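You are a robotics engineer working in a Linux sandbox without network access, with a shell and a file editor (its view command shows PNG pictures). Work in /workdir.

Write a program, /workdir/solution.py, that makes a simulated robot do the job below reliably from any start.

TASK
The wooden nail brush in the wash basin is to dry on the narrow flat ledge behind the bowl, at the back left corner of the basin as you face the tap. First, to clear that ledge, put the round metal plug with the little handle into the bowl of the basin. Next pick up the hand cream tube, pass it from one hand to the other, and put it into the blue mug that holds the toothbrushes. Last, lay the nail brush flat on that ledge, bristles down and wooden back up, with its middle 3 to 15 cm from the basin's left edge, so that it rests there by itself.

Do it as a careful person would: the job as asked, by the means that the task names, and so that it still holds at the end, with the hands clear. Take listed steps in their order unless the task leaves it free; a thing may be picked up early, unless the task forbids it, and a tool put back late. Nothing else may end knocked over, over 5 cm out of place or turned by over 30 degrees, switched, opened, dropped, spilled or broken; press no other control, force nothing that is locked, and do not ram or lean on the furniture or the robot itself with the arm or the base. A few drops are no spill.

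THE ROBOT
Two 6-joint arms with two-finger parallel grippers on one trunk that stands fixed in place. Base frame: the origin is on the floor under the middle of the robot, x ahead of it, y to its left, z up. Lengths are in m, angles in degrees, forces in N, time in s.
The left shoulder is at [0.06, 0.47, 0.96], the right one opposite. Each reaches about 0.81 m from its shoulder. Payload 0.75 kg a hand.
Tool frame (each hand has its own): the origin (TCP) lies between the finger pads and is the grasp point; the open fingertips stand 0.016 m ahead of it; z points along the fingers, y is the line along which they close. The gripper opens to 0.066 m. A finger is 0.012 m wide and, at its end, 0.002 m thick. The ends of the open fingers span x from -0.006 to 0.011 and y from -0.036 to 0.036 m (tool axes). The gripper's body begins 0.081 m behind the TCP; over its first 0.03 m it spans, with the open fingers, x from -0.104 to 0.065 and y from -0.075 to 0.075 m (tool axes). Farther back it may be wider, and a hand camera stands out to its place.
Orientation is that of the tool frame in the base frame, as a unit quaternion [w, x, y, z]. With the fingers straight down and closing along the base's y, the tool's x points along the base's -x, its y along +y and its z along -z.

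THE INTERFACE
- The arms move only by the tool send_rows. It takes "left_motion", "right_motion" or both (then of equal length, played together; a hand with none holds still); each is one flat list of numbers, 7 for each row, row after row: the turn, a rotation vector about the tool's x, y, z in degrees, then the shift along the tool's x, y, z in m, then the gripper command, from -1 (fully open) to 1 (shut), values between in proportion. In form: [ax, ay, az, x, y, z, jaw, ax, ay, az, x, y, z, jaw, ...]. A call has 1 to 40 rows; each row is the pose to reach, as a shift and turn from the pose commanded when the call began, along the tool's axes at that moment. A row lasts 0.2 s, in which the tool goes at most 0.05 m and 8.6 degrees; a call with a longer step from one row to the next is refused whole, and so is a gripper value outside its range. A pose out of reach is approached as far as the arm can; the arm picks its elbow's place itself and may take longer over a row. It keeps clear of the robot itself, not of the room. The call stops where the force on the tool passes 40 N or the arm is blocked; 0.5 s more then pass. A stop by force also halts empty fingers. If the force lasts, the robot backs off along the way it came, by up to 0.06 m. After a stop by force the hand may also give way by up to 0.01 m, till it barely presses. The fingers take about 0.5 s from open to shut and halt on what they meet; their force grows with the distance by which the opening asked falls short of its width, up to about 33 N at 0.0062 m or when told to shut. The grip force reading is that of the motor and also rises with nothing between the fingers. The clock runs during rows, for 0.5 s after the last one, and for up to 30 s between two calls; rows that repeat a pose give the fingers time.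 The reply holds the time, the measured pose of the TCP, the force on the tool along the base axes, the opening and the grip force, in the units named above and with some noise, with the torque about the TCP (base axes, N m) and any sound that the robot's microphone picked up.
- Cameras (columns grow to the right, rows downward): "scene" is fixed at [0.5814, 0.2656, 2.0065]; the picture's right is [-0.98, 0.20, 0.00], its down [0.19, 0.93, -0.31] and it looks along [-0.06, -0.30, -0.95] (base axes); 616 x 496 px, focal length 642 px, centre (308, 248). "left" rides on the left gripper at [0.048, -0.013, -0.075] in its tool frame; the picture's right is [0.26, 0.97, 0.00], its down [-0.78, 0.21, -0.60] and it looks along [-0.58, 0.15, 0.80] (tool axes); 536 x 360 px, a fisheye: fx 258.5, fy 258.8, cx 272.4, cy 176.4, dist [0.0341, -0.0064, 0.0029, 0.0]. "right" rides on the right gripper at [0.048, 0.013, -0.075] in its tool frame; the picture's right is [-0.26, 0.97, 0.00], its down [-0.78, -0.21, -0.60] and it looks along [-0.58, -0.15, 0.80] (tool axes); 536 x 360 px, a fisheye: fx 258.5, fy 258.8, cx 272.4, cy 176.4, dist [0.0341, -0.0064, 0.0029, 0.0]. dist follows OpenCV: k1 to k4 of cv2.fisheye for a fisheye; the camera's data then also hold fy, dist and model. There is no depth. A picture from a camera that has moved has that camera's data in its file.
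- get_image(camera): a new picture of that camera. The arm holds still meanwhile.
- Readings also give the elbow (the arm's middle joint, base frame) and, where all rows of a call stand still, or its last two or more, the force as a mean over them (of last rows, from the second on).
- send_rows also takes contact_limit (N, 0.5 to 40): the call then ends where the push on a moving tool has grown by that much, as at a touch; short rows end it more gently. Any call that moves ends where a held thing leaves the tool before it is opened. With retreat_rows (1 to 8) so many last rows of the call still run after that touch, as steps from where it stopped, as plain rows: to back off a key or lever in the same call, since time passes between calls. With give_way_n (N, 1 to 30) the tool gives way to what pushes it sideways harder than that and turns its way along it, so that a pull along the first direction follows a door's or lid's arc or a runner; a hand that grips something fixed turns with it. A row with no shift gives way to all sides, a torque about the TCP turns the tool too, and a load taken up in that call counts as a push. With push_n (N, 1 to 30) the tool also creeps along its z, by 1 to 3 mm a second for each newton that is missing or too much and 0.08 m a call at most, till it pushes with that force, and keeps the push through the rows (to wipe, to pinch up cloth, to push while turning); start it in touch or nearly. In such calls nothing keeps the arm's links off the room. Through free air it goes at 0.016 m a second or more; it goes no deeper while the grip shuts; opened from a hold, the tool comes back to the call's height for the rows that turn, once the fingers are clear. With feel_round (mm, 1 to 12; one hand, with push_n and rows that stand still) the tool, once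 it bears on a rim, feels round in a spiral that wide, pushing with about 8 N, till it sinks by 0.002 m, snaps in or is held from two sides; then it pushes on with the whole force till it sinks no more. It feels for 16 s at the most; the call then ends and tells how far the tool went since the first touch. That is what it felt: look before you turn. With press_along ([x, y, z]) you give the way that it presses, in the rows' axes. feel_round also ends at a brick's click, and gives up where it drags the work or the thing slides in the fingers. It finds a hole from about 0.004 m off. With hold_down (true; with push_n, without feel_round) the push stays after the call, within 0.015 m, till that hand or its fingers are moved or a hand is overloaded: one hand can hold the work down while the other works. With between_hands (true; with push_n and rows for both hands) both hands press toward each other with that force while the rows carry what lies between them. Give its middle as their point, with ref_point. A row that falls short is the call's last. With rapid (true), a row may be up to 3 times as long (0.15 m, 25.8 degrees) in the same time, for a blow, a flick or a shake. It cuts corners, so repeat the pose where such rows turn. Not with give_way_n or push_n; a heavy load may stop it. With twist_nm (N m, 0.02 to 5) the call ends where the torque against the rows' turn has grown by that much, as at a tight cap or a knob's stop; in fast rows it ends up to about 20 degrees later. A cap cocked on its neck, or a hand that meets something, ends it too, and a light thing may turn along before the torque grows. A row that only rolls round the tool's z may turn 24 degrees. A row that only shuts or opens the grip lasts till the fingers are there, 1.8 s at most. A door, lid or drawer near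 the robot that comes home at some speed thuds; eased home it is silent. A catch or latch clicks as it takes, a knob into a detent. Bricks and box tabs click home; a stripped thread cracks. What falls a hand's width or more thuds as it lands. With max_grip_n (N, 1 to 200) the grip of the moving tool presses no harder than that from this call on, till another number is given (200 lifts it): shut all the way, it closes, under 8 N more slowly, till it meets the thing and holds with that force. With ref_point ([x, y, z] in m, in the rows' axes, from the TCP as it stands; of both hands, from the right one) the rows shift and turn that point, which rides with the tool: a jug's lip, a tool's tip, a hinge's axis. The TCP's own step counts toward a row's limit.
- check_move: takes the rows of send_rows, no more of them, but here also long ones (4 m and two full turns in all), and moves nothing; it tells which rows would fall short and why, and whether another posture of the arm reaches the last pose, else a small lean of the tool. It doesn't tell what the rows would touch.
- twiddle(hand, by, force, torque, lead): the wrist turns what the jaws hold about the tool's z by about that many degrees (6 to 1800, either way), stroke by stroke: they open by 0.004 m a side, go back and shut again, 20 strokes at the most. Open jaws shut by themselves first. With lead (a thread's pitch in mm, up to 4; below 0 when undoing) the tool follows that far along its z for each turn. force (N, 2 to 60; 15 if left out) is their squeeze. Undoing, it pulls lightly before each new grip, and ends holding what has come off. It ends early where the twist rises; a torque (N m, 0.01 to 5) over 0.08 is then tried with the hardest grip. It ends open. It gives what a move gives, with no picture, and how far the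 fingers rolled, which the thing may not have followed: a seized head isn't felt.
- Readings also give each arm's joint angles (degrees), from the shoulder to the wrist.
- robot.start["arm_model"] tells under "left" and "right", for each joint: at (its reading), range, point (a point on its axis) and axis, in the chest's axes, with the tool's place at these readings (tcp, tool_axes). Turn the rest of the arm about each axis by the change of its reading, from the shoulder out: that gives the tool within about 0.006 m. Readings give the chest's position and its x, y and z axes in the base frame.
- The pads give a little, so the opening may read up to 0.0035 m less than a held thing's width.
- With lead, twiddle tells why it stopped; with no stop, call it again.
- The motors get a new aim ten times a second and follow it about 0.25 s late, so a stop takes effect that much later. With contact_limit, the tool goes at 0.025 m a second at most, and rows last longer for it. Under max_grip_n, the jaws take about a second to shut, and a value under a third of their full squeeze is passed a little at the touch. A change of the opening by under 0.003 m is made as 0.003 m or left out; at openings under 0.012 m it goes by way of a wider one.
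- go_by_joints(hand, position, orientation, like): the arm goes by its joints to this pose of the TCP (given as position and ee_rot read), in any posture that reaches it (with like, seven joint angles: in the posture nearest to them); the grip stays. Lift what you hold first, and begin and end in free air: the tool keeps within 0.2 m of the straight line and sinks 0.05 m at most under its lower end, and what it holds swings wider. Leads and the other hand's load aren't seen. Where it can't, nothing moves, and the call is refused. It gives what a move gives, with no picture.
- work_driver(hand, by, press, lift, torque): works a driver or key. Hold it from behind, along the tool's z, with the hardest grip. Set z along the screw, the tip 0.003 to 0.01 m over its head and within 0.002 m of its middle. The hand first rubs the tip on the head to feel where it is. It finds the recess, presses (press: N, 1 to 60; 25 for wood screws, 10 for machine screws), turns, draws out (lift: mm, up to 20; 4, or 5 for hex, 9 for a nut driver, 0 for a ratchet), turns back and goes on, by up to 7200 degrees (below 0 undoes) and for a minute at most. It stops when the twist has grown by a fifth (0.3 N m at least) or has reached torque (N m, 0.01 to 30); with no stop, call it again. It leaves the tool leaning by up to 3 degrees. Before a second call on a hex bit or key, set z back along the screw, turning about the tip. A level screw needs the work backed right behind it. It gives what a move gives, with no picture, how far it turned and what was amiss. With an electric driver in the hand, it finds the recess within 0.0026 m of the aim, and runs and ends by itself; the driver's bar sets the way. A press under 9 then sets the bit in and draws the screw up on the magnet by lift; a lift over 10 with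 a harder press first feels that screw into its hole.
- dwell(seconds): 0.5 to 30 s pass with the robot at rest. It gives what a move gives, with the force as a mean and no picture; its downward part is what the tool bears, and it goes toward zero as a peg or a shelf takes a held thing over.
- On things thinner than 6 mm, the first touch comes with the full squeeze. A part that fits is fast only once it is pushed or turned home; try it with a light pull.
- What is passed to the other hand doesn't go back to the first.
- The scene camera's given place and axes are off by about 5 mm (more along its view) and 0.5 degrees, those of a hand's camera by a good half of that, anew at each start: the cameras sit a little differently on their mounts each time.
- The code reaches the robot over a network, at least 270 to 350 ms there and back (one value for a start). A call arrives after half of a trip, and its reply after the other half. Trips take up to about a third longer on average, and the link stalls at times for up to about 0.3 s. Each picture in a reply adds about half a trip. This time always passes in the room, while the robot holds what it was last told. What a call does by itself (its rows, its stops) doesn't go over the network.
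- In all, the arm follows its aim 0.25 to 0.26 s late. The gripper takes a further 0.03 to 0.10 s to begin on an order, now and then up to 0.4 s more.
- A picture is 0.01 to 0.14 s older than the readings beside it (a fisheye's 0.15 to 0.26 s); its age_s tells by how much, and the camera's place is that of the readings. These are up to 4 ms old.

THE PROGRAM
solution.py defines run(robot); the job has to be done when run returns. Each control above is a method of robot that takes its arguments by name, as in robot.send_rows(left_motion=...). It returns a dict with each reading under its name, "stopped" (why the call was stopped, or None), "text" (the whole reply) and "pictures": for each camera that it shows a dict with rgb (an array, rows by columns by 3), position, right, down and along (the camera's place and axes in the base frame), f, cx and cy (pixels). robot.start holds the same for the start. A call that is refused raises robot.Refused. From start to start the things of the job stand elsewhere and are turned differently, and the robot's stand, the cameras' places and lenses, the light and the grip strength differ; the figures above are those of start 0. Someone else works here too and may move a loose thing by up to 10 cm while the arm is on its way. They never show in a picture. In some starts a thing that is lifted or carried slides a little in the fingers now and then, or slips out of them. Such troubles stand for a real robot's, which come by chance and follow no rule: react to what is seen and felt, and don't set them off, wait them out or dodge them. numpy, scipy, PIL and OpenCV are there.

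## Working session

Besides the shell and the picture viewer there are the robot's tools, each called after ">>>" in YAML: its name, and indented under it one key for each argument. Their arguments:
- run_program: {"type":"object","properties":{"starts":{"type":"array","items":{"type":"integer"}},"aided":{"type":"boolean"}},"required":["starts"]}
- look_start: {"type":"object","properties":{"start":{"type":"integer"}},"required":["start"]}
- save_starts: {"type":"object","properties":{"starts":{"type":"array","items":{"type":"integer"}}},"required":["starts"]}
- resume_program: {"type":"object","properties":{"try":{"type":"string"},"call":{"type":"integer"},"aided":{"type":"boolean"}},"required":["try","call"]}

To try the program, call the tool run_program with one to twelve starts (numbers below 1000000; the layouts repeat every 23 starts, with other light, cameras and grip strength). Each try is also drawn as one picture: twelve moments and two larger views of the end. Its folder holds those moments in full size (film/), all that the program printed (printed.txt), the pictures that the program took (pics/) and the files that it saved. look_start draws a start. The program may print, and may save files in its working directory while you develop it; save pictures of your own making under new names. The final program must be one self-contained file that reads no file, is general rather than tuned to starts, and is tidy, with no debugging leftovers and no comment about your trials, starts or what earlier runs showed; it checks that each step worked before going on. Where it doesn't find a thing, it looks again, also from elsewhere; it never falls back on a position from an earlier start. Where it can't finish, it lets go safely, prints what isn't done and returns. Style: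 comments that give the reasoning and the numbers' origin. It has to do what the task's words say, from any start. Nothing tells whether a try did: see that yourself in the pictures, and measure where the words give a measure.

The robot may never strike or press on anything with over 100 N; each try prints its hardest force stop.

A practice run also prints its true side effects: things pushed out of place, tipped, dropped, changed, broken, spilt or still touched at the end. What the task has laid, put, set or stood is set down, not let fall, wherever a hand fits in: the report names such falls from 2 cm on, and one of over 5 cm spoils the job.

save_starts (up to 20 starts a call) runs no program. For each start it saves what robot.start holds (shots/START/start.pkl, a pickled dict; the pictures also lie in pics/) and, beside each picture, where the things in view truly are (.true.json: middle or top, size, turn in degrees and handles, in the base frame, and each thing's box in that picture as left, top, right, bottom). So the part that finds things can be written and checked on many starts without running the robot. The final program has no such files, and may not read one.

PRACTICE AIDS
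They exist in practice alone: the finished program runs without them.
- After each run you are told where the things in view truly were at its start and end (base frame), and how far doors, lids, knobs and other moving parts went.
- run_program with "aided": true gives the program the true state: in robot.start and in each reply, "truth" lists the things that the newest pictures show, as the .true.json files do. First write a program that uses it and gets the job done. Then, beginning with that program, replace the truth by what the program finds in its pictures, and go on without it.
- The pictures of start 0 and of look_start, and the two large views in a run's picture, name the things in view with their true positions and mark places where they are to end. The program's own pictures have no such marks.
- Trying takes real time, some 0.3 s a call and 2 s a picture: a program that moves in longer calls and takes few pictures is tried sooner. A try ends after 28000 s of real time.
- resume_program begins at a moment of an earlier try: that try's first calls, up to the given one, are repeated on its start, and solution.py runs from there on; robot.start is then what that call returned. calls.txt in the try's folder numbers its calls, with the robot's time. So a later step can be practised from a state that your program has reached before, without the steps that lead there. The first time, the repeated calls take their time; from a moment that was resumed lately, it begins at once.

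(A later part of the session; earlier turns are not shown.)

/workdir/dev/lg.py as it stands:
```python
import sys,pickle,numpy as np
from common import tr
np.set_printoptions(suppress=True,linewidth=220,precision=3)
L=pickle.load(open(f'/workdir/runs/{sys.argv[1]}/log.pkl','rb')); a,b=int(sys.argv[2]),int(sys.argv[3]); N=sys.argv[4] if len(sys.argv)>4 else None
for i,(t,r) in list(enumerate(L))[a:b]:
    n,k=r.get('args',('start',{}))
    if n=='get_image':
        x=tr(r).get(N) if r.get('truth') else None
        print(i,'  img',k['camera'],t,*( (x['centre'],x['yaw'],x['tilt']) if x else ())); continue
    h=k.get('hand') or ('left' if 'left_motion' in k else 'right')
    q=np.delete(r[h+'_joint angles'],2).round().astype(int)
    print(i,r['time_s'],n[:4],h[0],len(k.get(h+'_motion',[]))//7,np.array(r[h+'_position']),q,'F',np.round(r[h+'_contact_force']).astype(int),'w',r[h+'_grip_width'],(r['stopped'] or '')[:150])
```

```bash
cd /workdir/dev; cat p4_arm.py; cat p2_room.py
```

```text
# ---------------------------------------------------------------- arms

# From the arm model: link lengths, the upper arm's bend, and the joints' ranges.
UPPER_ARM, FOREARM, HAND, BEND = 0.3059, 0.3, 0.2, 11.3
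LOWEST = np.array([-175, -104, 2, -175, -105, -175])
HIGHEST = np.array([175, 70, 178, 175, 126, 175])
# Measured on free moves: a joint rests SAG past its aim, give or take PLAY of friction. At the
# shoulder both grow with the arm's weight, by so much for each metre that the wrist is out.
SAG = np.array([0, 0.1, 0.3, 0, 0.15, 0])
PLAY = np.array([0.2, 0.2, 0.53, 0.22, 0.3, 0.2])
PER_METRE = np.array([0, 2.1, 0, 0, 0, 0])
STRAIGHT_WRIST = 13  # within this of a straight wrist, rows no longer settle how the wrist rolls
WIDE, EMPTY = 0.066, 0.002  # openings: the widest, and less than anything here leaves


def hand_axes(heading, pitch, roll=0):
    """Tool axes with the fingers raised by pitch from straight down, towards heading.

    With no roll the hand's camera hangs underneath; with 180 it rides on top."""
    return about_z(heading) @ about_y(180 - np.asarray(pitch, float)) @ about_z(roll)


class Arm:
    """One arm: its kinematics, its readings and its moves."""

    def __init__(self, robot, name):
        self.robot, self.name = robot, name
        self.side = 1 if name == "left" else -1
        self.shoulder = np.array([0.06, 0.47 * self.side, 0.96])
        # The left arm counts its three rolling joints the other way round.
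        self.signs = np.array([-self.side, 1, 1, -self.side, 1, -self.side])
        # Only the right hand works with its camera on top, which needs the wrist bent either way.
        self.bends = (1,) if name == "left" else (1, -1)
        self.slack = np.zeros(6)  # where each joint's aim lies within its play, from -1 to 1
        self.jaw = WIDE  # the opening last asked for
        self.load, self.hold = None, None  # the name of what it holds, and its pose in the tool frame
        self.misreading = np.zeros(6)  # of the joints, as the hand's pictures show it
        self.other = None  # the other arm
        self.read(robot.start)

    def read(self, reply):
        w, x, y, z = reply[self.name + "_ee_rot"]
        tool = Pose(reply[self.name + "_position"], Rotation.from_quat([x, y, z, w]).as_matrix())
        # The tool's pose is given more finely than the angles are.
        self.reading = self.nearest_posture(tool, self.signs * np.delete(reply[self.name + "_joint angles"], 2))
        self.opening = reply[self.name + "_grip_width"]

    @property
    def angles(self):
        return self.reading + self.misreading

    @property
    def tool(self):
        return self.forward(self.angles)

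    def links(self, angles):
        """The poses of the shoulder, elbow, forearm, wrist and tool."""
        waist, shoulder, elbow, forearm, wrist, roll = np.moveaxis(angles, -1, 0)
        chain = [Pose(self.shoulder, about_z(waist) @ about_y(shoulder + BEND))]
        for reach, axes in ((UPPER_ARM, about_y(elbow - BEND)), (0, about_z(forearm)),
                            (FOREARM, about_y(wrist)), (HAND, about_z(roll))):
            chain.append(chain[-1] @ Pose(reach * UP, axes))
        return chain

    def forward(self, angles):
        return self.links(angles)[-1]

    def balls(self, angles, opening=None, load=True):
        """The forearm, the hand and its load."""
        chain = self.links(angles)
        finger = FINGER_BALLS + [0, (self.opening if opening is None else opening) / 2, 0, 0]
        hand = [finger, finger * [1, -1, 1, 1], GRIPPER_BALLS]
        if self.load and load:
            balls = LOAD_BALLS[self.load]
            hand.append(np.c_[self.hold(balls[:, :3]), balls[:, 3]])
        hand = np.vstack(hand)
        places = np.concatenate([chain[-1](hand[:, :3]), chain[2](np.outer([0.12, 0.18, 0.24], UP))], -2)
        # The fingertips are led by the camera; farther back, the hand's true place is less sure.
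        margins = np.clip(0.005 - 0.12 * hand[:, 2], 0.005, 0.015)
        return Balls(places, np.r_[hand[:, 3], [0.04] * 3], np.r_[margins, [0.02] * 3])

    def posture(self, tool, bent):
        """The joint angles for a tool pose, with the wrist bent to one side (+1) or the other (-1)."""
        wrist = tool.p - HAND * tool.z - self.shoulder
        span = np.clip(length(wrist), 0.1, UPPER_ARM + FOREARM)
        rise = angle_between(wrist, UP)
        upper, lower = (np.degrees(np.arccos(np.clip((a * a + span ** 2 - b * b) / (2 * a * span), -1, 1)))
                        for a, b in ((UPPER_ARM, FOREARM), (FOREARM, UPPER_ARM)))
        rest = np.swapaxes(about_z(heading_of(wrist)) @ about_y(rise + lower), -1, -2) @ tool.R
        return np.stack([heading_of(wrist), rise - upper - BEND, upper + lower + BEND,
                         heading_of(bent * rest[..., 2]), bent * angle_between(rest[..., 2], UP),
                         heading_of(bent * rest[..., 2, :] * [-1, 1, 0])], -1)

    def nearest_posture(self, tool, angles):
        both = [self.posture(tool, bent) for bent in (1, -1)]
        return min(both, key=lambda posture: np.abs(posture - angles).sum())

    @staticmethod
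    def strain(angles):
        """Zero for an easy posture, above 1 for one to avoid.

        A stretched elbow reads its own friction as a push of nearly 40 N, which stops the arm."""
        # The forearm and the hand roll far for a small move, so they get a wider margin.
        margin = (np.minimum(angles - LOWEST, HIGHEST - angles) / [1, 1, 1, 3, 1, 3]).min(-1)
        return ((shortfall(margin, 25) / 15) ** 2 + (shortfall(angles[..., 2], 58) / 17) ** 4
                + (shortfall(np.abs(angles[..., 4]), 2 * STRAIGHT_WRIST) / STRAIGHT_WRIST) ** 2)

    def call(self, control, **arguments):
        try:
            reply = getattr(self.robot, control)(**arguments)
        except self.robot.Refused as refusal:
            raise Trouble(f"a move of the {self.name} arm was refused: {refusal}")
        if reply["stopped"]:
            self.slack = SAG / PLAY  # a stop sets the aim to where the arm is
            self.slack[1] = 1
        for arm in (self, self.other):
            arm.read(reply)
        for arm in (self, self.other):
            if arm.load and arm.opening < EMPTY:
                load, arm.load = arm.load, None
                raise Trouble(f"the {load} slipped out of the {arm.name} hand")
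        if reply["stopped"]:
            raise Trouble(f"the {self.name} arm was stopped: {reply['stopped']}")

    def send(self, rows, **options):
        flat = [float(value) for row in rows for value in (*row, 1 - 2 * self.jaw / WIDE)]
        self.call("send_rows", **{self.name + "_motion": flat}, **options)

    def grip(self, opening):
        self.jaw = float(np.clip(opening, 0, WIDE))
        self.send(np.zeros((4, 6)))

    def aim_for(self, posture, step=0):
        """The aim that brings the joints to a posture, their last step being this.

        Friction makes a joint that reverses stand still for twice its play, up to 4 cm at the
        tool, so the aim leads by the play. It leads by a little less, to rather fall short."""
        self.slack = np.clip(self.slack + step / 0.08, -1, 1)
        weight = PER_METRE * length((self.links(posture)[3].p - self.shoulder)[:2])
        return posture - self.misreading - SAG - weight + 0.88 * self.slack * (PLAY + weight)

    def play_rows(self, postures):
        """Pass through postures, the first being the present one, a row for each."""
        aims = [self.aim_for(postures[0])]
        for before, after in zip(postures, postures[1:]):
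            aim = self.aim_for(after, after - before)
            # Taking up the play gets rows of its own.
            if np.abs(aim - after + before - aims[-1]).max() > 1:
                aims.append(aim - after + before)
            aims.append(aim)
        aims = self.forward(np.array(aims))
        for first in range(0, len(aims.p) - 1, 40):
            steps = aims[first].inverse() @ aims[first + 1:first + 41]
            self.send(np.c_[turn_of(steps.R), steps.p])

    def line(self, goal, pace):
        """The postures along a straight move of the tool, pace apart."""
        rows = max(length(goal.p - self.tool.p) / pace, length(turn_of(goal.R @ self.tool.R.T)) / 4, 1)
        way = self.tool.line_to(goal, np.linspace(0, 1, int(np.ceil(rows)) + 1))
        postures = [self.angles]
        for tool in way:
            postures.append(self.nearest_posture(tool, postures[-1]))
        return np.array(postures[1:])

    def move(self, goal, pace=0.015, within=None):
        """Go straight to goal; with within, make up what is missing till it is that near."""
        for _ in range(3):
            self.play_rows(self.line(goal, pace))
            if within is None or length(goal.p - self.tool.p) < within:
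                break

    def swing(self, corners):
        """Go by the joints through the postures in corners."""
        postures = [self.angles]
        for corner in corners:
            dense = self.forward(np.linspace(postures[-1], corner, 21))
            rows = max(length(np.diff(dense.p, axis=0)).sum() / 0.02, np.abs(corner - postures[-1]).sum() / 7, 1)
            postures.extend(np.linspace(postures[-1], corner, int(np.ceil(rows)) + 1)[1:])
        run = postures[:1]
        for before, posture in zip(postures, postures[1:]):
            if abs(posture[4]) < STRAIGHT_WRIST and posture is not postures[-1]:
                continue
            if abs(before[4]) >= STRAIGHT_WRIST:
                run.append(posture)
            else:
                self.play_rows(run)
                self.cross_wrist(posture)
                run = [posture]
        self.play_rows(run)

    def cross_wrist(self, posture):
        """Rows cannot lead through the straight wrist, so the arm takes that bit by its joints."""
        aim = self.forward(self.aim_for(posture, posture - self.angles))
        x, y, z, w = Rotation.from_matrix(aim.R).as_quat().tolist()
        self.call("go_by_joints", hand=self.name, position=aim.p.tolist(), orientation=[w, x, y, z],
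                  like=np.insert(self.signs * posture, 2, 0).tolist())


# ---------------------------------------------------------------- cameras

class HandCamera:
    """An arm's camera. Its pictures also show how it sits on its mount and how the arm misreads."""

    def __init__(self, arm, room):
        self.arm, self.room = arm, room
        self.mount_shift, self.mount_seen = np.zeros(3), 0.45  # less is no proof of a shift
        # The wrist's three joints read some degrees wrong. Measured against things at known places,
        # the first three joints then read wrong so as to make up for part of that.
        self.ways_to_misread = np.array([[-0.33, 0, 0, 1, 0, 0],
                                         [0.13 * arm.side, 0.43, -0.68, 0, 1, 0],
                                         [0, 0, 0, 0, 0, 1]])
        self.lines = []
        self.look(arm.robot.start)

    def look(self, reply=None):
        arm = self.arm
        view = View((reply or arm.robot.get_image(camera=arm.name))["pictures"][arm.name])
        as_read = arm.forward(arm.reading)
        if arm.opening > WIDE - 0.001:
            shift, seen = view.mount_shift(as_read, arm.side)
            if seen > self.mount_seen:
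                self.mount_shift, self.mount_seen = shift, seen
        view.camera += as_read.R @ self.mount_shift
        view.hide_fingers(as_read, arm.opening)
        self.square_up(view)
        view.camera = arm.tool @ as_read.inverse() @ view.camera
        return view

    def square_up(self, view):
        """Find the misreading that best squares all straight edges seen so far with the room.

        Tiles, walls and cupboards run along the basin's axes. The plane through such an edge and
        the camera holds one of these axes, so its normal has no share along that one."""
        normals, sizes = view.lines()
        chain = self.arm.links(self.arm.reading)
        joints = np.array([UP, chain[0].y, chain[1].y, chain[2].z, chain[3].y, chain[4].z])
        change = np.cross(np.radians(self.ways_to_misread @ joints), normals[:, None])
        self.lines.append((normals @ self.room.basin.R, change @ self.room.basin.R, sizes))
        normals, change, sizes = (np.concatenate(column) for column in zip(*self.lines))
        weights = np.minimum(sizes / 30, 2) / np.sqrt(len(self.lines))
        best = np.zeros(3)
        for leeway, spread, crowd in ((0.017, 3, 150), (0.008, 0.75, 60)):
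            def agreement(rows):
                miss = np.abs(normals + np.tensordot(rows, change, (1, 1))).min(-1)
                closeness = np.exp(-np.square(miss / np.hypot(leeway, 0.7 / sizes)) / 2)
                return closeness @ weights - np.square(rows / 3).sum(-1) / 2

            best = search(agreement, best, [spread] * 3, rounds=7, crowd=crowd)[0]
        self.arm.misreading = best @ self.ways_to_misread


# ---------------------------------------------------------------- the room

# The basin's own frame lies in the middle of its top, x towards the wall. Its measures, and
# those of the things, were taken from pictures.
RIM_HEIGHT, BOWL_DEPTH = 0.812, 0.106
BASIN_HALF, BASIN_CORNER = np.array([0.227, 0.299]), 0.05
LEDGE_EDGE, WALL = 0.107, 0.230
BOWL_MIDDLE = np.array([-0.048, 0, -BOWL_DEPTH])
DRAIN = 0.013  # ahead of the bowl's middle
LEFT_LEDGE, RIGHT_LEDGE = np.array([0.16, 0.2, 0]), np.array([0.16, -0.2, 0])
FLOOR_HALF, BOWL_SLOPE = np.array([0.105, 0.21]), 0.5  # its flat floor; run over rise of its sides

# Blocks as (lowest corner, highest corner, rounding of the upright edges).
FIXTURES = [((WALL - 0.006, -2, -1), (1, 2, 2), 0),  # nearer than it is: the arm is stiff that way
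            ((0.139, -0.028, 0), (0.195, 0.028, 0.135), 0.027),  # tap
            ((0.048, -0.018, 0.055), (0.19, 0.018, 0.145), 0.01),  # its spout and lever
            ((0.115, 0.325, -0.3), (WALL, 0.45, 0.25), 0.03),  # towel
            ((0.2, 0.42, 0.28), (WALL, 0.58, 0.38), 0),  # light switches
            ((-1, -2, -1), (-0.26, 2, 0.02), 0)]  # the robot's table

# A thing's frame lies in the middle of its foot, x along its longer side.
BLOCKS = {
    "plug": [((-0.024, -0.024, 0), (0.024, 0.024, 0.004), 0.024),
             ((-0.008, -0.008, 0), (0.008, 0.008, 0.024), 0.008)],
    "tube": [((-0.017, -0.016, 0), (0.017, 0.016, 0.07), 0.015),
             ((-0.022, -0.008, 0.07), (0.022, 0.008, 0.125), 0.007)],
    "brush": [((-0.048, -0.018, 0), (0.048, 0.018, 0.034), 0.01)],
    "soap": [((-0.025, -0.036, 0), (0.025, 0.036, 0.134), 0.02),
             ((-0.045, -0.02, 0.134), (0.018, 0.02, 0.172), 0.01)],
    "mug": [((-0.039, -0.039, 0), (0.039, 0.039, 0.105), 0.039),
            ((-0.013, -0.047, 0.105), (0.013, -0.018, 0.138), 0),  # the toothbrushes lean to the right
            ((-0.013, -0.064, 0.138), (0.013, -0.034, 0.172), 0)]}

# What moves is a set of balls (x, y, z, radius). A finger's y counts outward from its pad.
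FINGER_BALLS = np.array([[0.003, 0.002, 0.015, 0.003], [0.003, 0.004, 0.005, 0.006], [0.003, 0.008, -0.008, 0.008],
                         [0.002, 0.012, -0.022, 0.012], [0.003, 0.023, -0.038, 0.021], [-0.003, 0.02, -0.06, 0.02]])
GRIPPER_BALLS = np.array(
    [[x, y, -0.096, 0.018] for x in (-0.024, 0, 0.024) for y in (-0.06, -0.03, 0, 0.03, 0.06)]  # rail
    + [[x, y, -0.101, 0.022] for x in (-0.058, -0.086) for y in (-0.007, 0.007)]  # housing
    + [[0.048, y, -0.09, 0.022] for y in (-0.008, 0.008)]  # camera
    + [[0, 0, z, 0.042] for z in (-0.135, -0.17, -0.205)])
LOAD_BALLS = {"plug": np.array([[x, y, 0.008, 0.008] for x in (-0.012, 0.012) for y in (-0.012, 0.012)]),
              "tube": np.array([[0, 0, z, 0.016] for z in (0.014, 0.04, 0.065, 0.09, 0.11)]),
              "brush": np.array([[x, 0, 0.018, 0.018] for x in (-0.032, 0, 0.032)])}


def block_gap(points, low, high, rounding):
    """The distance of points from a block; negative inside it."""
    out = np.maximum(low - points, points - high)
    plan = out[..., :2] + rounding
    beside = length(np.maximum(plan, 0)) + np.minimum(plan.max(-1), 0) - rounding
    both = np.stack([beside, out[..., 2]], -1)
    return length(np.maximum(both, 0)) + np.minimum(both.max(-1), 0)


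class Balls:
    """A moving body, with the margin that each of its balls should keep."""

    def __init__(self, places, radii, margins):
        self.places, self.radii, self.margins = places, radii, margins

    def distance(self, points):
        return (length(points[..., :, None, :] - self.places[..., None, :, :]) - self.radii).min(-1)

    def crowding(self, obstacle, wider=0.0):
        """A cost for passing close to the room or another body: 4 for each ball that touches it."""
        margins = self.margins + wider
        return 4 * np.square(shortfall(obstacle.distance(self.places) - self.radii, margins) / margins).sum(-1)


class Room:
    """The basin and where the loose things were last seen, except those in a hand."""

    def __init__(self, basin):
        self.basin = basin
        self.things = {}

    def distance(self, places, but=None):
        local = (places - self.basin.p) @ self.basin.R
        bowl = local - BOWL_MIDDLE
        to_sides = (FLOOR_HALF + BOWL_SLOPE * bowl[..., 2:] - np.abs(bowl[..., :2])).min(-1)
        inside = np.minimum(bowl[..., 2], to_sides / np.hypot(1, BOWL_SLOPE))
        gap = np.maximum(block_gap(local, (*-BASIN_HALF, -1), (*BASIN_HALF, 0), BASIN_CORNER), inside)
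        for block in FIXTURES:
            gap = np.minimum(gap, block_gap(local, *block))
        for name, thing in self.things.items():
            local = (places - thing.p) @ thing.R
            for block in BLOCKS[name] if name != but else []:
                gap = np.minimum(gap, block_gap(local, *block))
        return gap

    def in_bowl(self, point):
        local = self.basin.inverse().at(point)
        return bool((np.abs(local - BOWL_MIDDLE)[:2] < FLOOR_HALF + 0.045).all() and local[2] < -0.03)

    def spots(self, name):
        """Points 5 mm apart on all that is free for a thing to lie on: the basin's top and the bowl's floor."""
        x, y = grid(*(np.arange(-half, half, 0.005) for half in BASIN_HALF))
        out = (np.abs(np.c_[x, y] - BOWL_MIDDLE[:2]) - FLOOR_HALF).max(-1)
        spots = self.basin(np.vstack([np.c_[x, y, 0 * x][out > 0.045], np.c_[x, y, 0 * x - BOWL_DEPTH][out < 0.02]]))
        return spots[self.distance(spots + 0.03 * UP, but=name) > -0.002]
```

```bash
cd /workdir/dev; cat p0_head.py p1_view.py; cat rv.py
```

```text
import itertools
from functools import cache, cached_property

import cv2
import numpy as np
from scipy.spatial.transform import Rotation


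class Trouble(Exception):
    """A step did not go as it should."""


# ---------------------------------------------------------------- geometry
# Lengths are in m and angles in degrees. Nearly everything takes whole arrays of cases at once.

UP = np.array([0.0, 0.0, 1.0])


def turn(vector):
    """Rotation matrices for rotation vectors."""
    matrices = Rotation.from_rotvec(np.array(vector, float).reshape(-1, 3), degrees=True).as_matrix()
    return matrices.reshape(np.shape(vector) + (3,))


def turn_of(matrix):
    return Rotation.from_matrix(matrix).as_rotvec(degrees=True)


def about_x(angle):
    return turn(np.multiply.outer(angle, [1, 0, 0]))


def about_y(angle):
    return turn(np.multiply.outer(angle, [0, 1, 0]))


def about_z(angle):
    return turn(np.multiply.outer(angle, UP))


def length(vector):
    return np.linalg.norm(vector, axis=-1)


def unit(vector):
    return vector / (length(vector)[..., None] + 1e-12)


def angle_between(a, b):
    return np.degrees(np.arccos(np.clip((unit(a) * unit(b)).sum(-1), -1, 1)))


def heading_of(vector):
    return np.degrees(np.arctan2(vector[..., 1], vector[..., 0]))


def wrap(angle, period=360):
    return (angle + period / 2) % period - period / 2


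def shortfall(value, wanted):
    return np.maximum(wanted - value, 0)


def grid(*ranges):
    """All combinations of the ranges, as one column for each."""
    return np.array(list(itertools.product(*ranges)), float).T


class Pose:
    """A place p and axes R (columns). Poses chain with @; calling one maps points."""

    def __init__(self, p=(0, 0, 0), R=np.eye(3)):
        cases = np.broadcast_shapes(np.shape(p)[:-1], np.shape(R)[:-2])
        self.p = np.broadcast_to(p, cases + (3,)).astype(float)
        self.R = np.broadcast_to(R, cases + (3, 3)).astype(float)
        self.x, self.y, self.z = np.moveaxis(self.R, -1, 0)

    def __matmul__(self, other):
        return Pose(self.at(other.p), self.R @ other.R)

    def __add__(self, shift):
        return Pose(self.p + shift, self.R)

    def __getitem__(self, index):
        return Pose(self.p[index], self.R[index])

    def __call__(self, points):
        return np.asarray(points, float) @ np.swapaxes(self.R, -1, -2) + self.p[..., None, :]

    def at(self, point):
        return self.p + (self.R @ np.asarray(point, float)[..., None])[..., 0]

    def inverse(self):
        back = Pose(R=np.swapaxes(self.R, -1, -2))
        return back + back.at(-self.p)

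    def line_to(self, goal, shares):
        swing = turn_of(goal.R @ self.R.T)
        return Pose(self.p + np.outer(shares, goal.p - self.p), turn(np.outer(shares, swing)) @ self.R)


def search(score, start, spread, rounds=18, crowd=150):
    """Maximise score (rows of numbers -> values) by drawing ever closer round the best fifth."""
    random = np.random.default_rng(0)
    mean, cover = np.array(start, float), np.diag(np.square(np.array(spread, float)))
    best, best_value = mean, score(mean[None])[0]
    floor = cover * 1e-6
    for _ in range(rounds):
        rows = mean + random.standard_normal((crowd, len(mean))) @ np.linalg.cholesky(cover + floor).T
        values = score(rows)
        order = np.argsort(-values)[:crowd // 5]
        if values[order[0]] > best_value:
            best, best_value = rows[order[0]], values[order[0]]
        weights = np.log(len(order) + 1) - np.log(np.arange(1, len(order) + 1))
        weights /= weights.sum()
        steps = rows[order] - mean
        cover = 0.3 * cover + 0.7 * (steps.T * weights) @ steps
        mean = mean + weights @ steps
    return best, best_value


# ---------------------------------------------------------------- pictures

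# Sections through a finger: tool z, lowest and highest x, inner and outer face from the pad's plane.
FINGER_SECTIONS = np.array([[0.019, -0.001, 0.007, 0, 0.002], [-0.002, -0.005, 0.013, 0.001, 0.010],
                            [-0.025, -0.015, 0.013, 0.005, 0.027], [-0.038, -0.022, 0.021, 0.006, 0.042],
                            [-0.052, -0.023, 0.022, 0.007, 0.034], [-0.075, -0.022, 0.004, 0.011, 0.040]])

# The outline of the two open fingertips as the left camera sees them (tool frame; the right
# camera sees the mirror image): along the top edge, across the tip, back along the pad.
TIP_OUTLINES = np.array([
    [[0.0118, -0.0468, -0.0037], [0.0068, -0.0348, 0.0219], [-0.0020, -0.0338, 0.0180], [-0.0046, -0.0338, -0.0180]],
    [[0.0118, 0.0452, -0.0016], [0.0079, 0.0342, 0.0190], [-0.0002, 0.0322, 0.0151], [-0.0065, 0.0322, -0.0138]]])


class View:
    """One picture, with the camera that took it."""

    def __init__(self, picture):
        self.picture = picture
        self.rgb = np.ascontiguousarray(picture["rgb"])
        axes = np.column_stack([picture["right"], picture["down"], picture["along"]])
        self.camera = Pose(picture["position"], Rotation.from_matrix(axes).as_matrix())
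        self.focal = np.array([picture["f"], picture.get("fy", picture["f"])])
        self.centre = np.array([picture["cx"], picture["cy"]])
        self.fisheye = np.array(picture["dist"]) if picture.get("model") == "fisheye" else None
        self.open_view = np.ones(self.rgb.shape[:2], np.float32)
        self.blurred = {}

    def bend(self, angle):
        square = angle * angle
        k = self.fisheye.tolist()
        return angle * (1 + square * (k[0] + square * (k[1] + square * (k[2] + square * k[3]))))

    def project(self, points):
        x, y, z = np.moveaxis((points - self.camera.p) @ self.camera.R, -1, 0).astype(np.float32)
        if self.fisheye is None:
            scale = 1 / np.maximum(z, 1e-3)
        else:
            radius = np.hypot(x, y) + 1e-9
            scale = self.bend(np.arctan2(radius, z)) / radius
        return np.stack([x * scale, y * scale], -1) * self.focal + self.centre

    def rays(self, pixels):
        flat = (np.asarray(pixels, float) - self.centre) / self.focal
        if self.fisheye is not None:
            angle = bent = length(flat)[..., None] + 1e-9
            for _ in range(8):
                angle = angle * bent / self.bend(angle)
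            flat = flat * np.tan(np.minimum(angle, 1.5)) / bent
        return unit(np.concatenate([flat, np.ones_like(flat[..., :1])], -1)) @ self.camera.R.T

    def pixel_size(self, point):
        return length(point - self.camera.p) / self.focal[0]

    def read(self, name, pixels, blur=0.0):
        """The values of a layer at pixels (cases, points, 2); 0 outside the picture."""
        blur = round(float(blur), 1)
        if (name, blur) not in self.blurred:
            layer = getattr(self, name).astype(np.float32)
            self.blurred[name, blur] = cv2.GaussianBlur(layer, (0, 0), blur) if blur else layer
        return cv2.remap(self.blurred[name, blur], pixels.astype(np.float32), None, cv2.INTER_LINEAR)

    @cached_property
    def light(self):
        """Log brightness, so that a contrast is the same number in any light."""
        return np.log(self.rgb.mean(2, dtype=np.float32) + 12)

    @cached_property
    def grain(self):
        """The way that edges run, as a vector at twice their angle: about 1 long on any clear edge."""
        # Taking off a wider blur drops the soft edges of shadows.
        down, right = np.gradient(cv2.GaussianBlur(self.light, (0, 0), 0.8) - cv2.GaussianBlur(self.light, (0, 0), 4))
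        # Weighed against its neighbourhood, a faint edge counts as much as a strong one; 0.01 is noise.
        scale = 1.5 * cv2.GaussianBlur(down ** 2 + right ** 2, (0, 0), 2) + 0.01 ** 2
        return np.dstack([down ** 2 - right ** 2, -2 * down * right]) * (self.open_view / scale)[..., None]

    @cached_property
    def tints(self):
        """Log red, green and blue, less those of the picture's white (the basin and the tiles)."""
        logs = np.log(self.rgb.astype(np.float32) + 12)
        white = (self.light > np.percentile(self.light, 60)) & (self.rgb.max(2) < 250)
        return np.moveaxis(logs - np.median(logs[white], 0), -1, 0)

    def verdict(self, share):
        """How far each pixel speaks for a colour and how far against it, from its share of it.

        Dark pixels tell little against it: they may be a finger that is in the way."""
        vote = np.clip((share - 0.45) / 0.3, -1, 1)
        lit = np.clip((self.tints.mean(0) + 1.25) / 0.4, 0.12, 1) * self.open_view
        return np.dstack([np.maximum(vote, 0), np.maximum(-vote, 0) * lit])

    # The divisors are the things' usual differences between the tints.
    @cached_property
    def green(self):
        red, green, blue = self.tints
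        return self.verdict(np.minimum((green - red) / 0.42, (green - blue) / 0.36))

    @cached_property
    def greenness(self):
        red, green, blue = self.tints
        return cv2.GaussianBlur(np.minimum(green - red, green - blue), (0, 0), 0.8)

    @cached_property
    def pale_green(self):
        return self.verdict(self.greenness / 0.13)

    @cached_property
    def greenish(self):
        """Even a trace of green, as from a stripe of a pixel or two."""
        return np.clip((self.greenness - 0.04) / 0.1, 0, 1)

    @cached_property
    def wood(self):
        red, green, blue = self.tints
        return self.verdict(np.minimum((red - green) / 0.2, (green - blue) / 0.28))

    @cached_property
    def sky_blue(self):
        red, green, blue = self.tints
        return self.verdict(np.min([(green - red) / 0.22, (blue - green) / 0.2, (green + 1.5) / 0.6], 0))

    @cached_property
    def navy(self):
        red, green, blue = self.tints
        return self.verdict(np.minimum((blue - np.maximum(red, green)) / 0.24, -green / 1.5))

    def hide(self, slices):
        """Mask out a body, given as slices through it, each by some points round its edge."""
        pixels = self.project(slices).round().astype(np.int32)
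        hidden = np.zeros(self.rgb.shape[:2], np.uint8)
        for slab in zip(pixels, pixels[1:]):
            cv2.fillConvexPoly(hidden, cv2.convexHull(np.vstack(slab)), 1)
        self.open_view = self.open_view * (1 - cv2.dilate(hidden, np.ones((7, 7), np.uint8)))

    def hide_fingers(self, tool, opening):
        """Mask out the hand's own fingers and the black corners of the fisheye."""
        rows, columns = np.indices(self.open_view.shape)
        self.open_view[np.hypot(columns - self.centre[0], rows - self.centre[1]) > 1.07 * self.focal[0]] = 0
        z = np.linspace(*FINGER_SECTIONS[[0, -1], 0], 13)
        low, high, *faces = (np.interp(-z, -FINGER_SECTIONS[:, 0], column) for column in FINGER_SECTIONS.T[1:])
        for side in (-1, 1):
            self.hide(tool(np.stack([np.c_[x, side * (opening / 2 + y), z] for x in (low, high) for y in faces], 1)))

    def past(self, slices):
        """This view with one more body masked out."""
        view = View(self.picture)
        view.camera, view.open_view = self.camera, self.open_view
        view.hide(slices)
        return view

    def mount_shift(self, tool, side):
        """How far a hand camera sits off its given place (tool axes), from the open fingertips.

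        Also gives the share of their outline that stood out, from 0 to 1."""
        along = np.linspace(0.08, 0.92, 8)[:, None, None, None]
        outline = TIP_OUTLINES * [1, side, 1]
        points, ahead = (tool((outline[:, :-1] + share * np.diff(outline, axis=1)).reshape(-1, 3))
                         for share in (along, along + 0.02))
        outward = unit(self.project(ahead) - self.project(points))[:, ::-1] * [1, -1] * side
        outward *= np.tile(np.repeat([1, -1], 3), 8)[:, None]
        shift = np.zeros(3)
        for reach, spread in ((4.0, 0.003), (1.5, 0.001)):
            def contrast(shifts):
                pixels = self.project(points - (shifts @ tool.R.T)[:, None])
                outside, inside = (self.read("light", pixels + step * outward, reach / 2) for step in (reach, -reach))
                return np.tanh((outside - inside) / 0.7).mean(1)

            shift, value = search(contrast, shift, [spread] * 3, rounds=12)
        return shift, value

    def lines(self):
        """The straight edges in view: the normal of the plane through each and the camera, and its
        length in pixels."""
        grey = cv2.GaussianBlur(self.light, (0, 0), 0.9)
        grey = np.clip((grey - np.percentile(grey, 99)) * 170 + 250, 0, 255).astype(np.uint8)
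        found = cv2.createLineSegmentDetector(cv2.LSD_REFINE_ADV, 0.8, 0.6, 1.0).detect(grey)[0]
        if found is None:
            return np.zeros((0, 3)), np.zeros(0)
        ends = found.reshape(-1, 2, 2)
        size = length(ends[:, 1] - ends[:, 0])
        along = ends[:, :1] + np.linspace(0, 1, 7)[None, :, None] * (ends[:, 1:] - ends[:, :1])
        keep = (size > 12) & (self.read("open_view", along).mean(1) > 0.8)
        rays = self.rays(ends[keep])
        return unit(np.cross(rays[:, 0], rays[:, 1])), size[keep]
"""replay helper: views with the program's own camera corrections and state AFTER each picture"""
import time,glob,pickle,sys,os
from common import grid as sheet
for f in sorted(glob.glob('/workdir/dev/p[0-5]_*.py')): exec(compile(open(f).read(),f,'exec'))
np.set_printoptions(linewidth=220,suppress=True,precision=3)
class Run:
    def __init__(s,run):
        s.name=run; s.L=pickle.load(open(f'/workdir/runs/{run}/log.pkl','rb'))
    def state(s,i):
        return s.L[min(i,len(s.L)-1)][1]['state']
    def arms(s,i,j=None):
        """arms at call i (readings up to i), with the state recorded before call j (default i+1)"""
        st=s.state(i+1 if j is None else j)
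        class R: start=next(r for t,r in s.L[:i+1][::-1] if 'left_position' in r)
        A={h:Arm(R,h) for h in('left','right')}
        for h,a in A.items():
            x=st['arms'][h]; a.misreading=x['mis']; a.load=x['load']; a.hold=x['hold'] and Pose(*x['hold']); a.mount=x['mount']
        A['left'].other,A['right'].other=A['right'],A['left']
        return A
    def things(s,i): return {n:Pose(*x) for n,x in s.state(i)['things'].items()}
    def room(s,i):
        r=Room(Pose(*s.state(i)['basin'])); r.things=s.things(i); return r
    def view(s,i,cam=None):
        pics=s.L[i][1]['pictures']; cam=cam or list(pics)[0]; v=View(pics[cam]); v.cam=cam; v.tag=s.L[i][0].split('_run_code/')[-1]; v.i=i
        if cam=='scene': v.camera+=s.state(i+1)['scene']; return v
        a=s.arms(i)[cam]; ar=a.forward(a.reading); v.camera+=ar.R@a.mount; v.hide_fingers(ar,a.opening); v.camera=a.tool@ar.inverse()@v.camera; v.arm=a
        return v
    def pics(s,tag='',cam=None): return [i for i,(t,r) in enumerate(s.L) if i and r['pictures'] and tag in t and (cam is None or cam in r['pictures'])]
def dr(img,v,P,col,s=1):
    uv=(v.project(np.array(P,float))+0.5)*s-0.5
    for a,b in zip(uv[:-1],uv[1:]):
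        if np.linalg.norm(a-b)<100*s and np.abs(a).max()<1e4: cv2.line(img,tuple((a*16).astype(int)),tuple((b*16).astype(int)),col,1,cv2.LINE_AA,4)
WIRE={'plug':[ring(.0045,.0235,.0235,.0235,24),ring(.0235,.008,.008,.008,12)],
 'tube':[ring(0,.0145,.0145,.0145,16),ring(.021,.0155,.0155,.0155,16),ring(.043,.017,.0145,.0145,16),np.array([[-.022,0,.123],[0,0,.123],[.022,0,.123]])],
 'brush':[ring(.03,.0475,.018,.011,32),ring(.016,.0475,.018,.011,32)],'mug':[ring(.104,.038,.038,.038,28),ring(0,.038,.038,.038,28)],'soap':[ring(.05,.021,.03,.02,20)]}
def canvas(v,s=1): return cv2.resize((255*(v.rgb/255.)**0.8).astype(np.uint8),None,fx=s,fy=s,interpolation=cv2.INTER_CUBIC)
def wire(im,v,name,pose,col,s=1):
    for w in WIRE[name]: dr(im,v,pose(w),col,s)
def crop(im,v,point,half,s,size,text=''):
    c=(v.project(np.array(point,float)[None])[0]+.5)*s; h=half/v.pixel_size(point)*s
    M=np.array([[size/2/h,0,size/2-c[0]*size/2/h],[0,size/2/h,size/2-c[1]*size/2/h]]); o=cv2.warpAffine(im,M,(size,size),flags=cv2.INTER_CUBIC if h<size/2 else cv2.INTER_LINEAR)
    cv2.putText(o,text,(2,11),0,0.4,(255,255,0)); return o
def annotated(R,i,s=1,j=None):
    v=R.view(i); im=canvas(v,s)
    if j is None:
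        j=i+1
        while j<len(R.L)-1 and R.L[j][1]['pictures']: j+=1
    for n,t in R.things(j).items(): wire(im,v,n,t,(0,255,0),s)
    for a in R.arms(i,j).values():
        if a.load: wire(im,v,a.load,a.tool@a.hold,(255,0,255),s)
    cv2.putText(im,f'{R.name}:{i} {v.tag[-45:]}',(3,12),0,0.42,(255,255,0)); return v,im
if __name__=='__main__':
    # rv.py out cols scale run:i,j,k ...
    ims=[]
    for a in sys.argv[4:]:
        run,idx=a.split(':'); R=Run(run)
        for i in idx.split(','):
            im=annotated(R,int(i),2)[1]; f=float(sys.argv[3])/2; ims.append(cv2.resize(im,(int(536*2*f),int(360*2*f)),interpolation=cv2.INTER_AREA))
    sheet(ims,int(sys.argv[2]),sys.argv[1])
```

```bash
cd /workdir/dev; export OMP_NUM_THREADS=1 OPENBLAS_NUM_THREADS=1; ls ../runs | grep 014; python an.py 014_start1 2>&1 | head -90; cat ../runs/014_start1/printed.txt; cat ../runs/014_start6/printed.txt;  cat ../runs/014_start4/printed.txt; cat ../runs/014_start3/printed.txt
```

```text
014_start1
014_start10
014_start12
014_start2
014_start3
014_start4
014_start5
014_start6
014_start8
014_start9
014_start1 15:l+p15 23:plug LOST at(437,9,722) tilt5 move_plug/set_down/move 23-24:plug MOVED(0,-1,-4) tilt0 let_go/grip 37:grasp tube err(-6,-4,2) 38:l+t28 40:held tube err(-6,-3,2) 41:l w28>10 41:tube SLID(63,-0,47) pass_tube 43:held tube err(-4,2,78) 45:held tube err(5,14,66) 47:held tube err(8,14,52) 54:held tube err(2,27,45) 56:held tube err(4,42,30) 63:held tube err(6,39,33) 70:held tube err(12,35,41) 77:held tube err(18,27,53)
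Trouble with the tube: the tube is not where the left hand should hold it.
Trouble with the tube: the tube is not where the left hand should hold it.
Trouble with the tube: the tube is not where the left hand should hold it.
Trouble with the tube: the tube is not where the left hand should hold it.
Trouble with the tube: the tube is not where the left hand should hold it.
Not done: the job had to be broken off, as the left hand cannot set the tube down as it holds it.
Trouble with the tube: the tube is not where the left hand should hold it.
Trouble with the tube: the tube is not where the left hand should hold it.
Trouble with the tube: the tube is not where the left hand should hold it.
Trouble with the tube: the tube is not where the left hand should hold it.
Trouble with the tube: the tube is not where the left hand should hold it.
Not done: the job had to be broken off, as the left arm was stopped: stopped in row 1 (left hand): the force on the tool passed its limit at 40 N (the readings are from after the stop); the commanded pose is now the measured one.
Trouble with the brush: the left arm was stopped: stopped in row 7 (left hand): the force on the tool passed its limit at 40 N (the readings are from after the stop); the commanded pose is now the measured one.
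Trouble with the brush: the left arm was stopped: stopped in row 3 (left hand): the force on the tool passed its limit at 40 N (the readings are from after the stop); the commanded pose is now the measured one.
Trouble with the brush: the left arm was stopped: stopped in row 6 (left hand): the force on the tool passed its limit at 40 N (the readings are from after the stop); the commanded pose is now the measured one.
Trouble with the brush: the left arm was stopped: stopped in row 4 (left hand): the force on the tool passed its limit at 40 N (the readings are from after the stop); the commanded pose is now the measured one.
Trouble with the brush: the left arm was stopped: stopped in row 4 (left hand): the force on the tool passed its limit at 40 N (the readings are from after the stop); the commanded pose is now the measured one.
Not done: the brush is not flat on the ledge.
Trouble with the tube: the tube is not where the left hand should hold it.
Trouble with the tube: the tube is not where the left hand should hold it.
Trouble with the tube: the tube is not where the left hand should hold it.
The job is done.
```

```bash
cd /workdir/dev; export OMP_NUM_THREADS=1 OPENBLAS_NUM_THREADS=1; python an.py 014 2>&1 | cut -c1-1200; python lg.py 014_start1 34 50 | cut -c1-220
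```

```text
014_start1 15:l+p15 23:plug LOST at(437,9,722) tilt5 move_plug/set_down/move 23-24:plug MOVED(0,-1,-4) tilt0 let_go/grip 37:grasp tube err(-6,-4,2) 38:l+t28 40:held tube err(-6,-3,2) 41:l w28>10 41:tube SLID(63,-0,47) pass_tube 43:held tube err(-4,2,78) 45:held tube err(5,14,66) 47:held tube err(8,14,52) 54:held tube err(2,27,45) 56:held tube err(4,42,30) 63:held tube err(6,39,33) 70:held tube err(12,35,41) 77:held tube err(18,27,53)
014_start10 14:grasp plug err(4,-2,3) 15:l+p16 18:plug SLID(-0,4,9) set_down 24:plug LOST at(423,2,718) tilt0 move_plug/set_down/move 24-25:plug MOVED(7,1,0) tilt0 let_go/grip 25-26:plug MOVED(-5,12,0) tilt0 set_down/move 35:grasp tube err(2,5,1) 36:l+t32 40:tube SLID(4,0,16) pass_tube 41:held tube err(7,1,5) 50:r+t10 63:tube LOST at(683,-160,887) tilt2 move_tube/stow_tube/move 62-63:mug MOVED(-2,-4,0) tilt0 stow_tube/move 63-64:tube MOVED(-1,1,-9) tilt0 let_go/grip 77:grasp brush err(3,3,4) 78:l+b35 81:brush SLID(-3,2,-4) set_down 86:brush LOST at(671,231,829) tilt1 move_brush/set_down/move
014_start12 12:l+p16 12-13:tube MOVED(1,4,0) tilt0 pick_up/move 17:held plug err(3,7,-0) 20:plug LOST at(521,76,720) tilt4 move_plug/set_down/move 20-21:plug MOVED(0,3,-2) tilt0 let_go/grip 32:l+t29 35:tube SLID(-1,5,7) pass_tube 36:tube SLID(3,-3,6) pass_tube 48:r+t10 58:tube SLID(-5,-0,3) stow_tube 59:held tube err(6,-4,-3) 67:tube LOST at(679,-261,892) tilt1 move_tube/stow_tube/move 66-67:mug MOVED(-2,-4,0) tilt0 stow_tube/move 67-68:tube MOVED(-1,1,-13) tilt0 let_go/grip 83:l+b35 89:brush LOST at(666,129,830) tilt3 move_brush/set_down/move
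014_start2 12:l+p16 22:plug LOST at(502,-92,732) tilt0 move_plug/set_down/move 22-23:plug MOVED(0,1,-14) tilt0 let_go/grip 34:l+t29 48:r+t11 55:tube SLID(-3,0,5) stow_tube 62:tube LOST at(683,-261,889) tilt3 move_tube/stow_tube/move 62-63:tube MOVED(0,4,-11) tilt0 let_go/grip 77:l+b35 83:brush LOST at(673,129,831) tilt4 move_brush/set_down/move
014_start3 15:l+p16 18:plug SLID(2,-5,-4) set_down 20:held plug err(0,-7,-3) 22:plug LOST at(413,-3,721) tilt7 move_plug/set_down/move 37:l+t29 39:held tube err(-17,-1,4) 40:tube SLID(3,-7,-6) pass_tube 42:held tube err(-4,14,8) 54:held tube err(-4,14,9) 63:held tube err(7,-8,-2) 65:held tube err(8,-10,-1) 79:held tube err(9,-12,-0) 110:r+t10 116:tube SLID(6,-3,-1) stow_tube 117:tube SLID(-3,-4,-6) stow_tube 123:tube LOST at(683,-209,885) tilt4 move_tube/stow_tube/move 123-124:tube MOVED(3,5,-7) tilt0 let_go/grip 131-132:brush MOVED(75,-57,0) tilt0 close_in/move 146:l+b35 149:brush SLID(2,1,6) set_down 152:brush LOST at(679,181,830) tilt2 move_brush/set_down/move
014_start4 12:l+p16 23:plug LOST at(502,-91,736) tilt0 move_plug/set_down/move 23-24:plug MOVED(-2,0,-18) tilt0 let_go/grip 35:l+t28 49:r+t12 54:tube SLID(2,4,-5) stow_tube 55:tube SLID(0,5,-5) stow_tube 56:tube SLID(14,7,-2) stow_tube 62:tube LOST at(680,-258,892) tilt1 move_tube/stow_tube/move 62-63:tube MOVED(2,1,-14) tilt0 let_go/grip 70-71:brush MOVED(48,28,0) tilt0 close_in/move 71-72:brush MOVED(38,22,0) tilt0 close_in/watch 83:STOP ush/pick_up/take/close_in/move stopped in row 7 (left hand): the force on the tool passed its limit a 93:STOP ush/pick_up/take/close_in/move stopped in row 3 (left hand): the force on the tool passed its limit a 109:STOP ush/pick_up/take/close_in/move stopped in row 6 (left hand): the force on the tool passed its limit a 125:STOP ush/pick_up/take/close_in/move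 stopped in row 4 (left hand): the force on the tool passed its limit a 141:STOP ush/pick_up/take/close_in/move stopped in row 4 (left hand): the force on the tool passed its limit a
014_start5 13:grasp plug err(0,-9,1) 14:l+p16 16:held plug err(4,-9,-2) 24:plug LOST at(480,-111,731) tilt1 move_plug/set_down/move 24-25:plug MOVED(-1,0,-13) tilt0 let_go/grip 36:grasp tube err(2,-11,2) 37:l+t29 39:held tube err(3,-11,1) 40:tube SLID(-11,-5,-7) pass_tube 41:tube SLID(-1,8,-3) pass_tube 42:held tube err(-3,-4,-7) 53:r+t13 60:tube SLID(3,6,2) stow_tube 66:tube LOST at(684,-263,894) tilt2 move_tube/stow_tube/move 65-66:mug MOVED(-2,-4,0) tilt0 stow_tube/move 66-67:tube MOVED(-2,3,-16) tilt0 let_go/grip 81:l+b35 85:held brush err(5,-4,3) 89:brush LOST at(666,132,830) tilt3 move_brush/set_down/move
014_start6 14:l+p16 17:plug SLID(-8,5,5) set_down 20:plug SLID(5,2,-1) set_down 24:plug LOST at(418,-49,718) tilt1 move_plug/set_down/move 24-25:plug MOVED(-5,-2,0) tilt0 let_go/grip 25-26:plug MOVED(-2,4,0) tilt0 set_down/move 35:grasp tube err(2,-3,4) 36:l+t29 38:held tube err(-10,2,7) 39:tube SLID(-2,-4,3) pass_tube 40:held tube err(-6,13,8) 46:tube SLID(3,-5,-2) pass_tube 47:held tube err(-13,15,12) 54:held tube err(-11,13,12) 61:held tube err(-11,14,11) 68:held tube err(-12,13,11) 72:held tube err(-14,5,11) 76:tube LOST at(538,44,770) tilt10 give_up/set_down/move
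014_start8 13:l+p15 16:plug SLID(7,8,-1) set_down 22:plug LOST at(501,-91,720) tilt2 move_plug/set_down/move 23-24:plug MOVED(-8,5,0) tilt0 set_down/move 34:l+t28 37:tube SLID(9,5,1) pass_tube 38:tube SLID(2,-15,5) pass_tube 52:r+t10 57:tube SLID(-8,-5,7) stow_tube 58:tube SLID(-8,-3,7) stow_tube 59:tube SLID(-12,-1,11) stow_tube 65:tube LOST at(685,-258,889) tilt3 move_tube/stow_tube/move 65-66:tube MOVED(1,4,-11) tilt0 let_go/grip 79:grasp brush err(-4,-3,-1) 80:l+b35 83:brush SLID(6,9,-0) set_down 86:brush LOST at(688,152,829) tilt1 move_brush/set_down/move
014_start9 12:l+p17 22:plug LOST at(486,-111,734) tilt1 move_plug/set_down/move 22-23:plug MOVED(0,0,-16) tilt0 let_go/grip 35:l+t29 40:tube SLID(0,-7,-1) pass_tube 51:r+t12 56:tube SLID(-4,-2,5) stow_tube 58:tube SLID(-5,-5,3) stow_tube 67:tube LOST at(685,-255,893) tilt1 move_tube/stow_tube/move 67-68:tube MOVED(0,1,-15) tilt0 let_go/grip 82:l+b35 88:brush LOST at(667,132,830) tilt4 move_brush/set_down/move
34 90.4 send l 7 [0.712 0.22  0.861] [ 19  49  70  80   6 -87] F [-8  0  9] w 0.0515 
35   img left move_tube/take_tube/pick_up/take/close_in/watch
36 92.5 send l 2 [0.714 0.217 0.854] [ 19  51  69  86   7 -93] F [-16   3  14] w 0.0515 
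37   img left move_tube/take_tube/pick_up/take/close_in/watch
38 95.3 send l 4 [0.715 0.217 0.853] [ 19  51  69  86   7 -93] F [-8  2  8] w 0.0285 
39 97.1 send l 5 [0.715 0.217 0.876] [ 19  48  69  71   8 -77] F [ 6 -2 -9] w 0.0285 
40   img left move_tube/take_tube/pick_up/check_hold
41 100.8 go_b l 0 [0.624 0.178 0.97 ] [ 25  28  86  42  11 -48] F [18 -7 -7] w 0.0099 
42 108.5 send l 34 [ 0.46  -0.054  0.861] [  44   46   75   82   31 -102] F [-13  12   4] w 0.0099 
43   img left move_tube/pass_tube/check_hold
44 113.1 send l 9 [ 0.453 -0.061  0.892] [  40   50   73   99   49 -115] F [-16  11   6] w 0.0099 
45   img left move_tube/pass_tube/check_hold
46 118.5 send l 12 [0.492 0.059 0.927] [  25   54   77  109   83 -130] F [ 4 -2  3] w 0.0099 
47   img left move_tube/pass_tube/check_hold
48 126.4 send r 30 [ 0.461 -0.082  0.959] [ 28  36 106 128  74  39] F [-11  -7   5] w 0.0659 
49   img right move_tube/pass_tube/take/close_in/watch_offered
```

```bash
cd /workdir/dev; export OMP_NUM_THREADS=1 OPENBLAS_NUM_THREADS=1; python rv.py /tmp/a.png 3 1 014_start1:37,40,43,45,47,49; cat an.py; sed -n 38,46p ../runs/014_start1/calls.txt | cut -c1-250
```

```text
"""an.py PREFIX.. : compact account of runs (needs aided truth for errors)"""
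from rv import *
from common import tr
NAMES={'plug':'plug','tube':'cream tube','brush':'nail brush','mug':'toothbrush mug','soap':'soap dispenser'}
MID={'plug':.012,'tube':.0625,'brush':.017,'mug':.0525,'soap':.067}
f3=lambda v:'(%s)'%','.join('%.0f'%x for x in np.array(v)*1000)
def account(run):
    R=Run(run); out=[]; last={}; fmax=0; was={'left':None,'right':None}; lastopen={}; heldc={}; prev={}
    for i,(tag,r) in enumerate(R.L):
        if not i or R.state(i+1) is None or i==len(R.L)-1: continue
        A=R.arms(i); th=R.things(i+1); T=tr(r) if r.get('truth') else {}
        if r.get('stopped'): out.append(f'{i}:STOP {tag[-30:]} {r["stopped"][:70]}')
        for h,a in A.items():
            if a.load and was[h]==a.load and abs(a.opening-lastopen[h])>.0015 and 'let_go' not in tag: out.append(f'{i}:{h[0]} w{lastopen[h]*1000:.0f}>{a.opening*1000:.0f}')
            if a.load and not was[h]: out.append(f'{i}:{h[0]}+{a.load[0]}{a.opening*1000:.0f}')
            was[h]=a.load; lastopen[h]=a.opening
        for n,full in NAMES.items():
            if full not in T: continue
            c=np.array(T[full]['centre']); hs=[a for a in R.arms(i,i).values() if a.load==n]
            if hs and A[hs[-1].name].load==n:
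                a=hs[-1]; l=a.forward(a.reading).inverse().at(c); k=(n,a.name)
                if k in heldc and length(l-heldc[k])>.005: out.append(f'{i}:{n} SLID{f3(l-heldc[k])} {tag.split("/")[1][:9]}')
                heldc[k]=l; last[n]=None
            else:
                for k in [k for k in heldc if k[0]==n]:
                    del heldc[k]
                    if 'let_go' in tag and 'pass' not in tag: out.append(f'{i}:{n} fell{f3(c-prev[n])} tilt{T[full]["tilt"]}')
                    elif 'pass' not in tag: out.append(f'{i}:{n} LOST at{f3(c)} tilt{T[full]["tilt"]} {tag[-40:]}')
                if last.get(n) is not None and length(c-last[n][0])>.0035 and 'take/grip' not in tag and 'pass_tube' not in tag: out.append(f'{last[n][1]}-{i}:{n} MOVED{f3(c-last[n][0])} tilt{T[full]["tilt"]:.0f} {"/".join(tag.split("/")[-2:])}')
                last[n]=c,i
            prev[n]=c
        if not r['pictures']: continue
        j=i+1
        while j<len(R.L)-1 and R.L[j][1]['pictures']: j+=1
        A=R.arms(i,j); th=R.things(j); nxt=R.L[j][0]
        for n,full in NAMES.items():
            if full not in T: continue
            c=np.array(T[full]['centre']); holder=next((a for a in A.values() if a.load==n),None); held=holder or any(x['load']==n for x in R.state(i)['arms'].values())
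            if holder:
                e=(holder.tool@holder.hold).at(MID[n]*UP)-c
                if 'check_h' in tag and holder.name in r['pictures']:
                    if length(e)>.007: out.append(f'{i}:held {n} err{f3(e)}')
            else:
                if n in th and nxt.endswith('take/grip/send') or n in th and nxt.endswith('take/grip'):
                    if f'move_{n}' in tag and 'offered' not in tag and length(th[n].at(MID[n]*UP)-c)>.005: out.append(f'{i}:grasp {n} err{f3(th[n].at(MID[n]*UP)-c)}')
    print(run,' '.join(sorted(out,key=lambda s:int(s.split(':')[0].split('-')[-1]))))
if __name__=='__main__':
    for p in sys.argv[1:]:
        for d in sorted(glob.glob(f'/workdir/runs/{p}*' if '_' not in p else f'/workdir/runs/{p}')): account(os.path.basename(d))
38 95.3 s send_rows
39 97.1 s send_rows
40 97.5 s get_image
41 100.8 s go_by_joints
42 108.5 s send_rows
43 108.8 s get_image
44 113.1 s send_rows
45 113.4 s get_image
46 118.5 s send_rows
```

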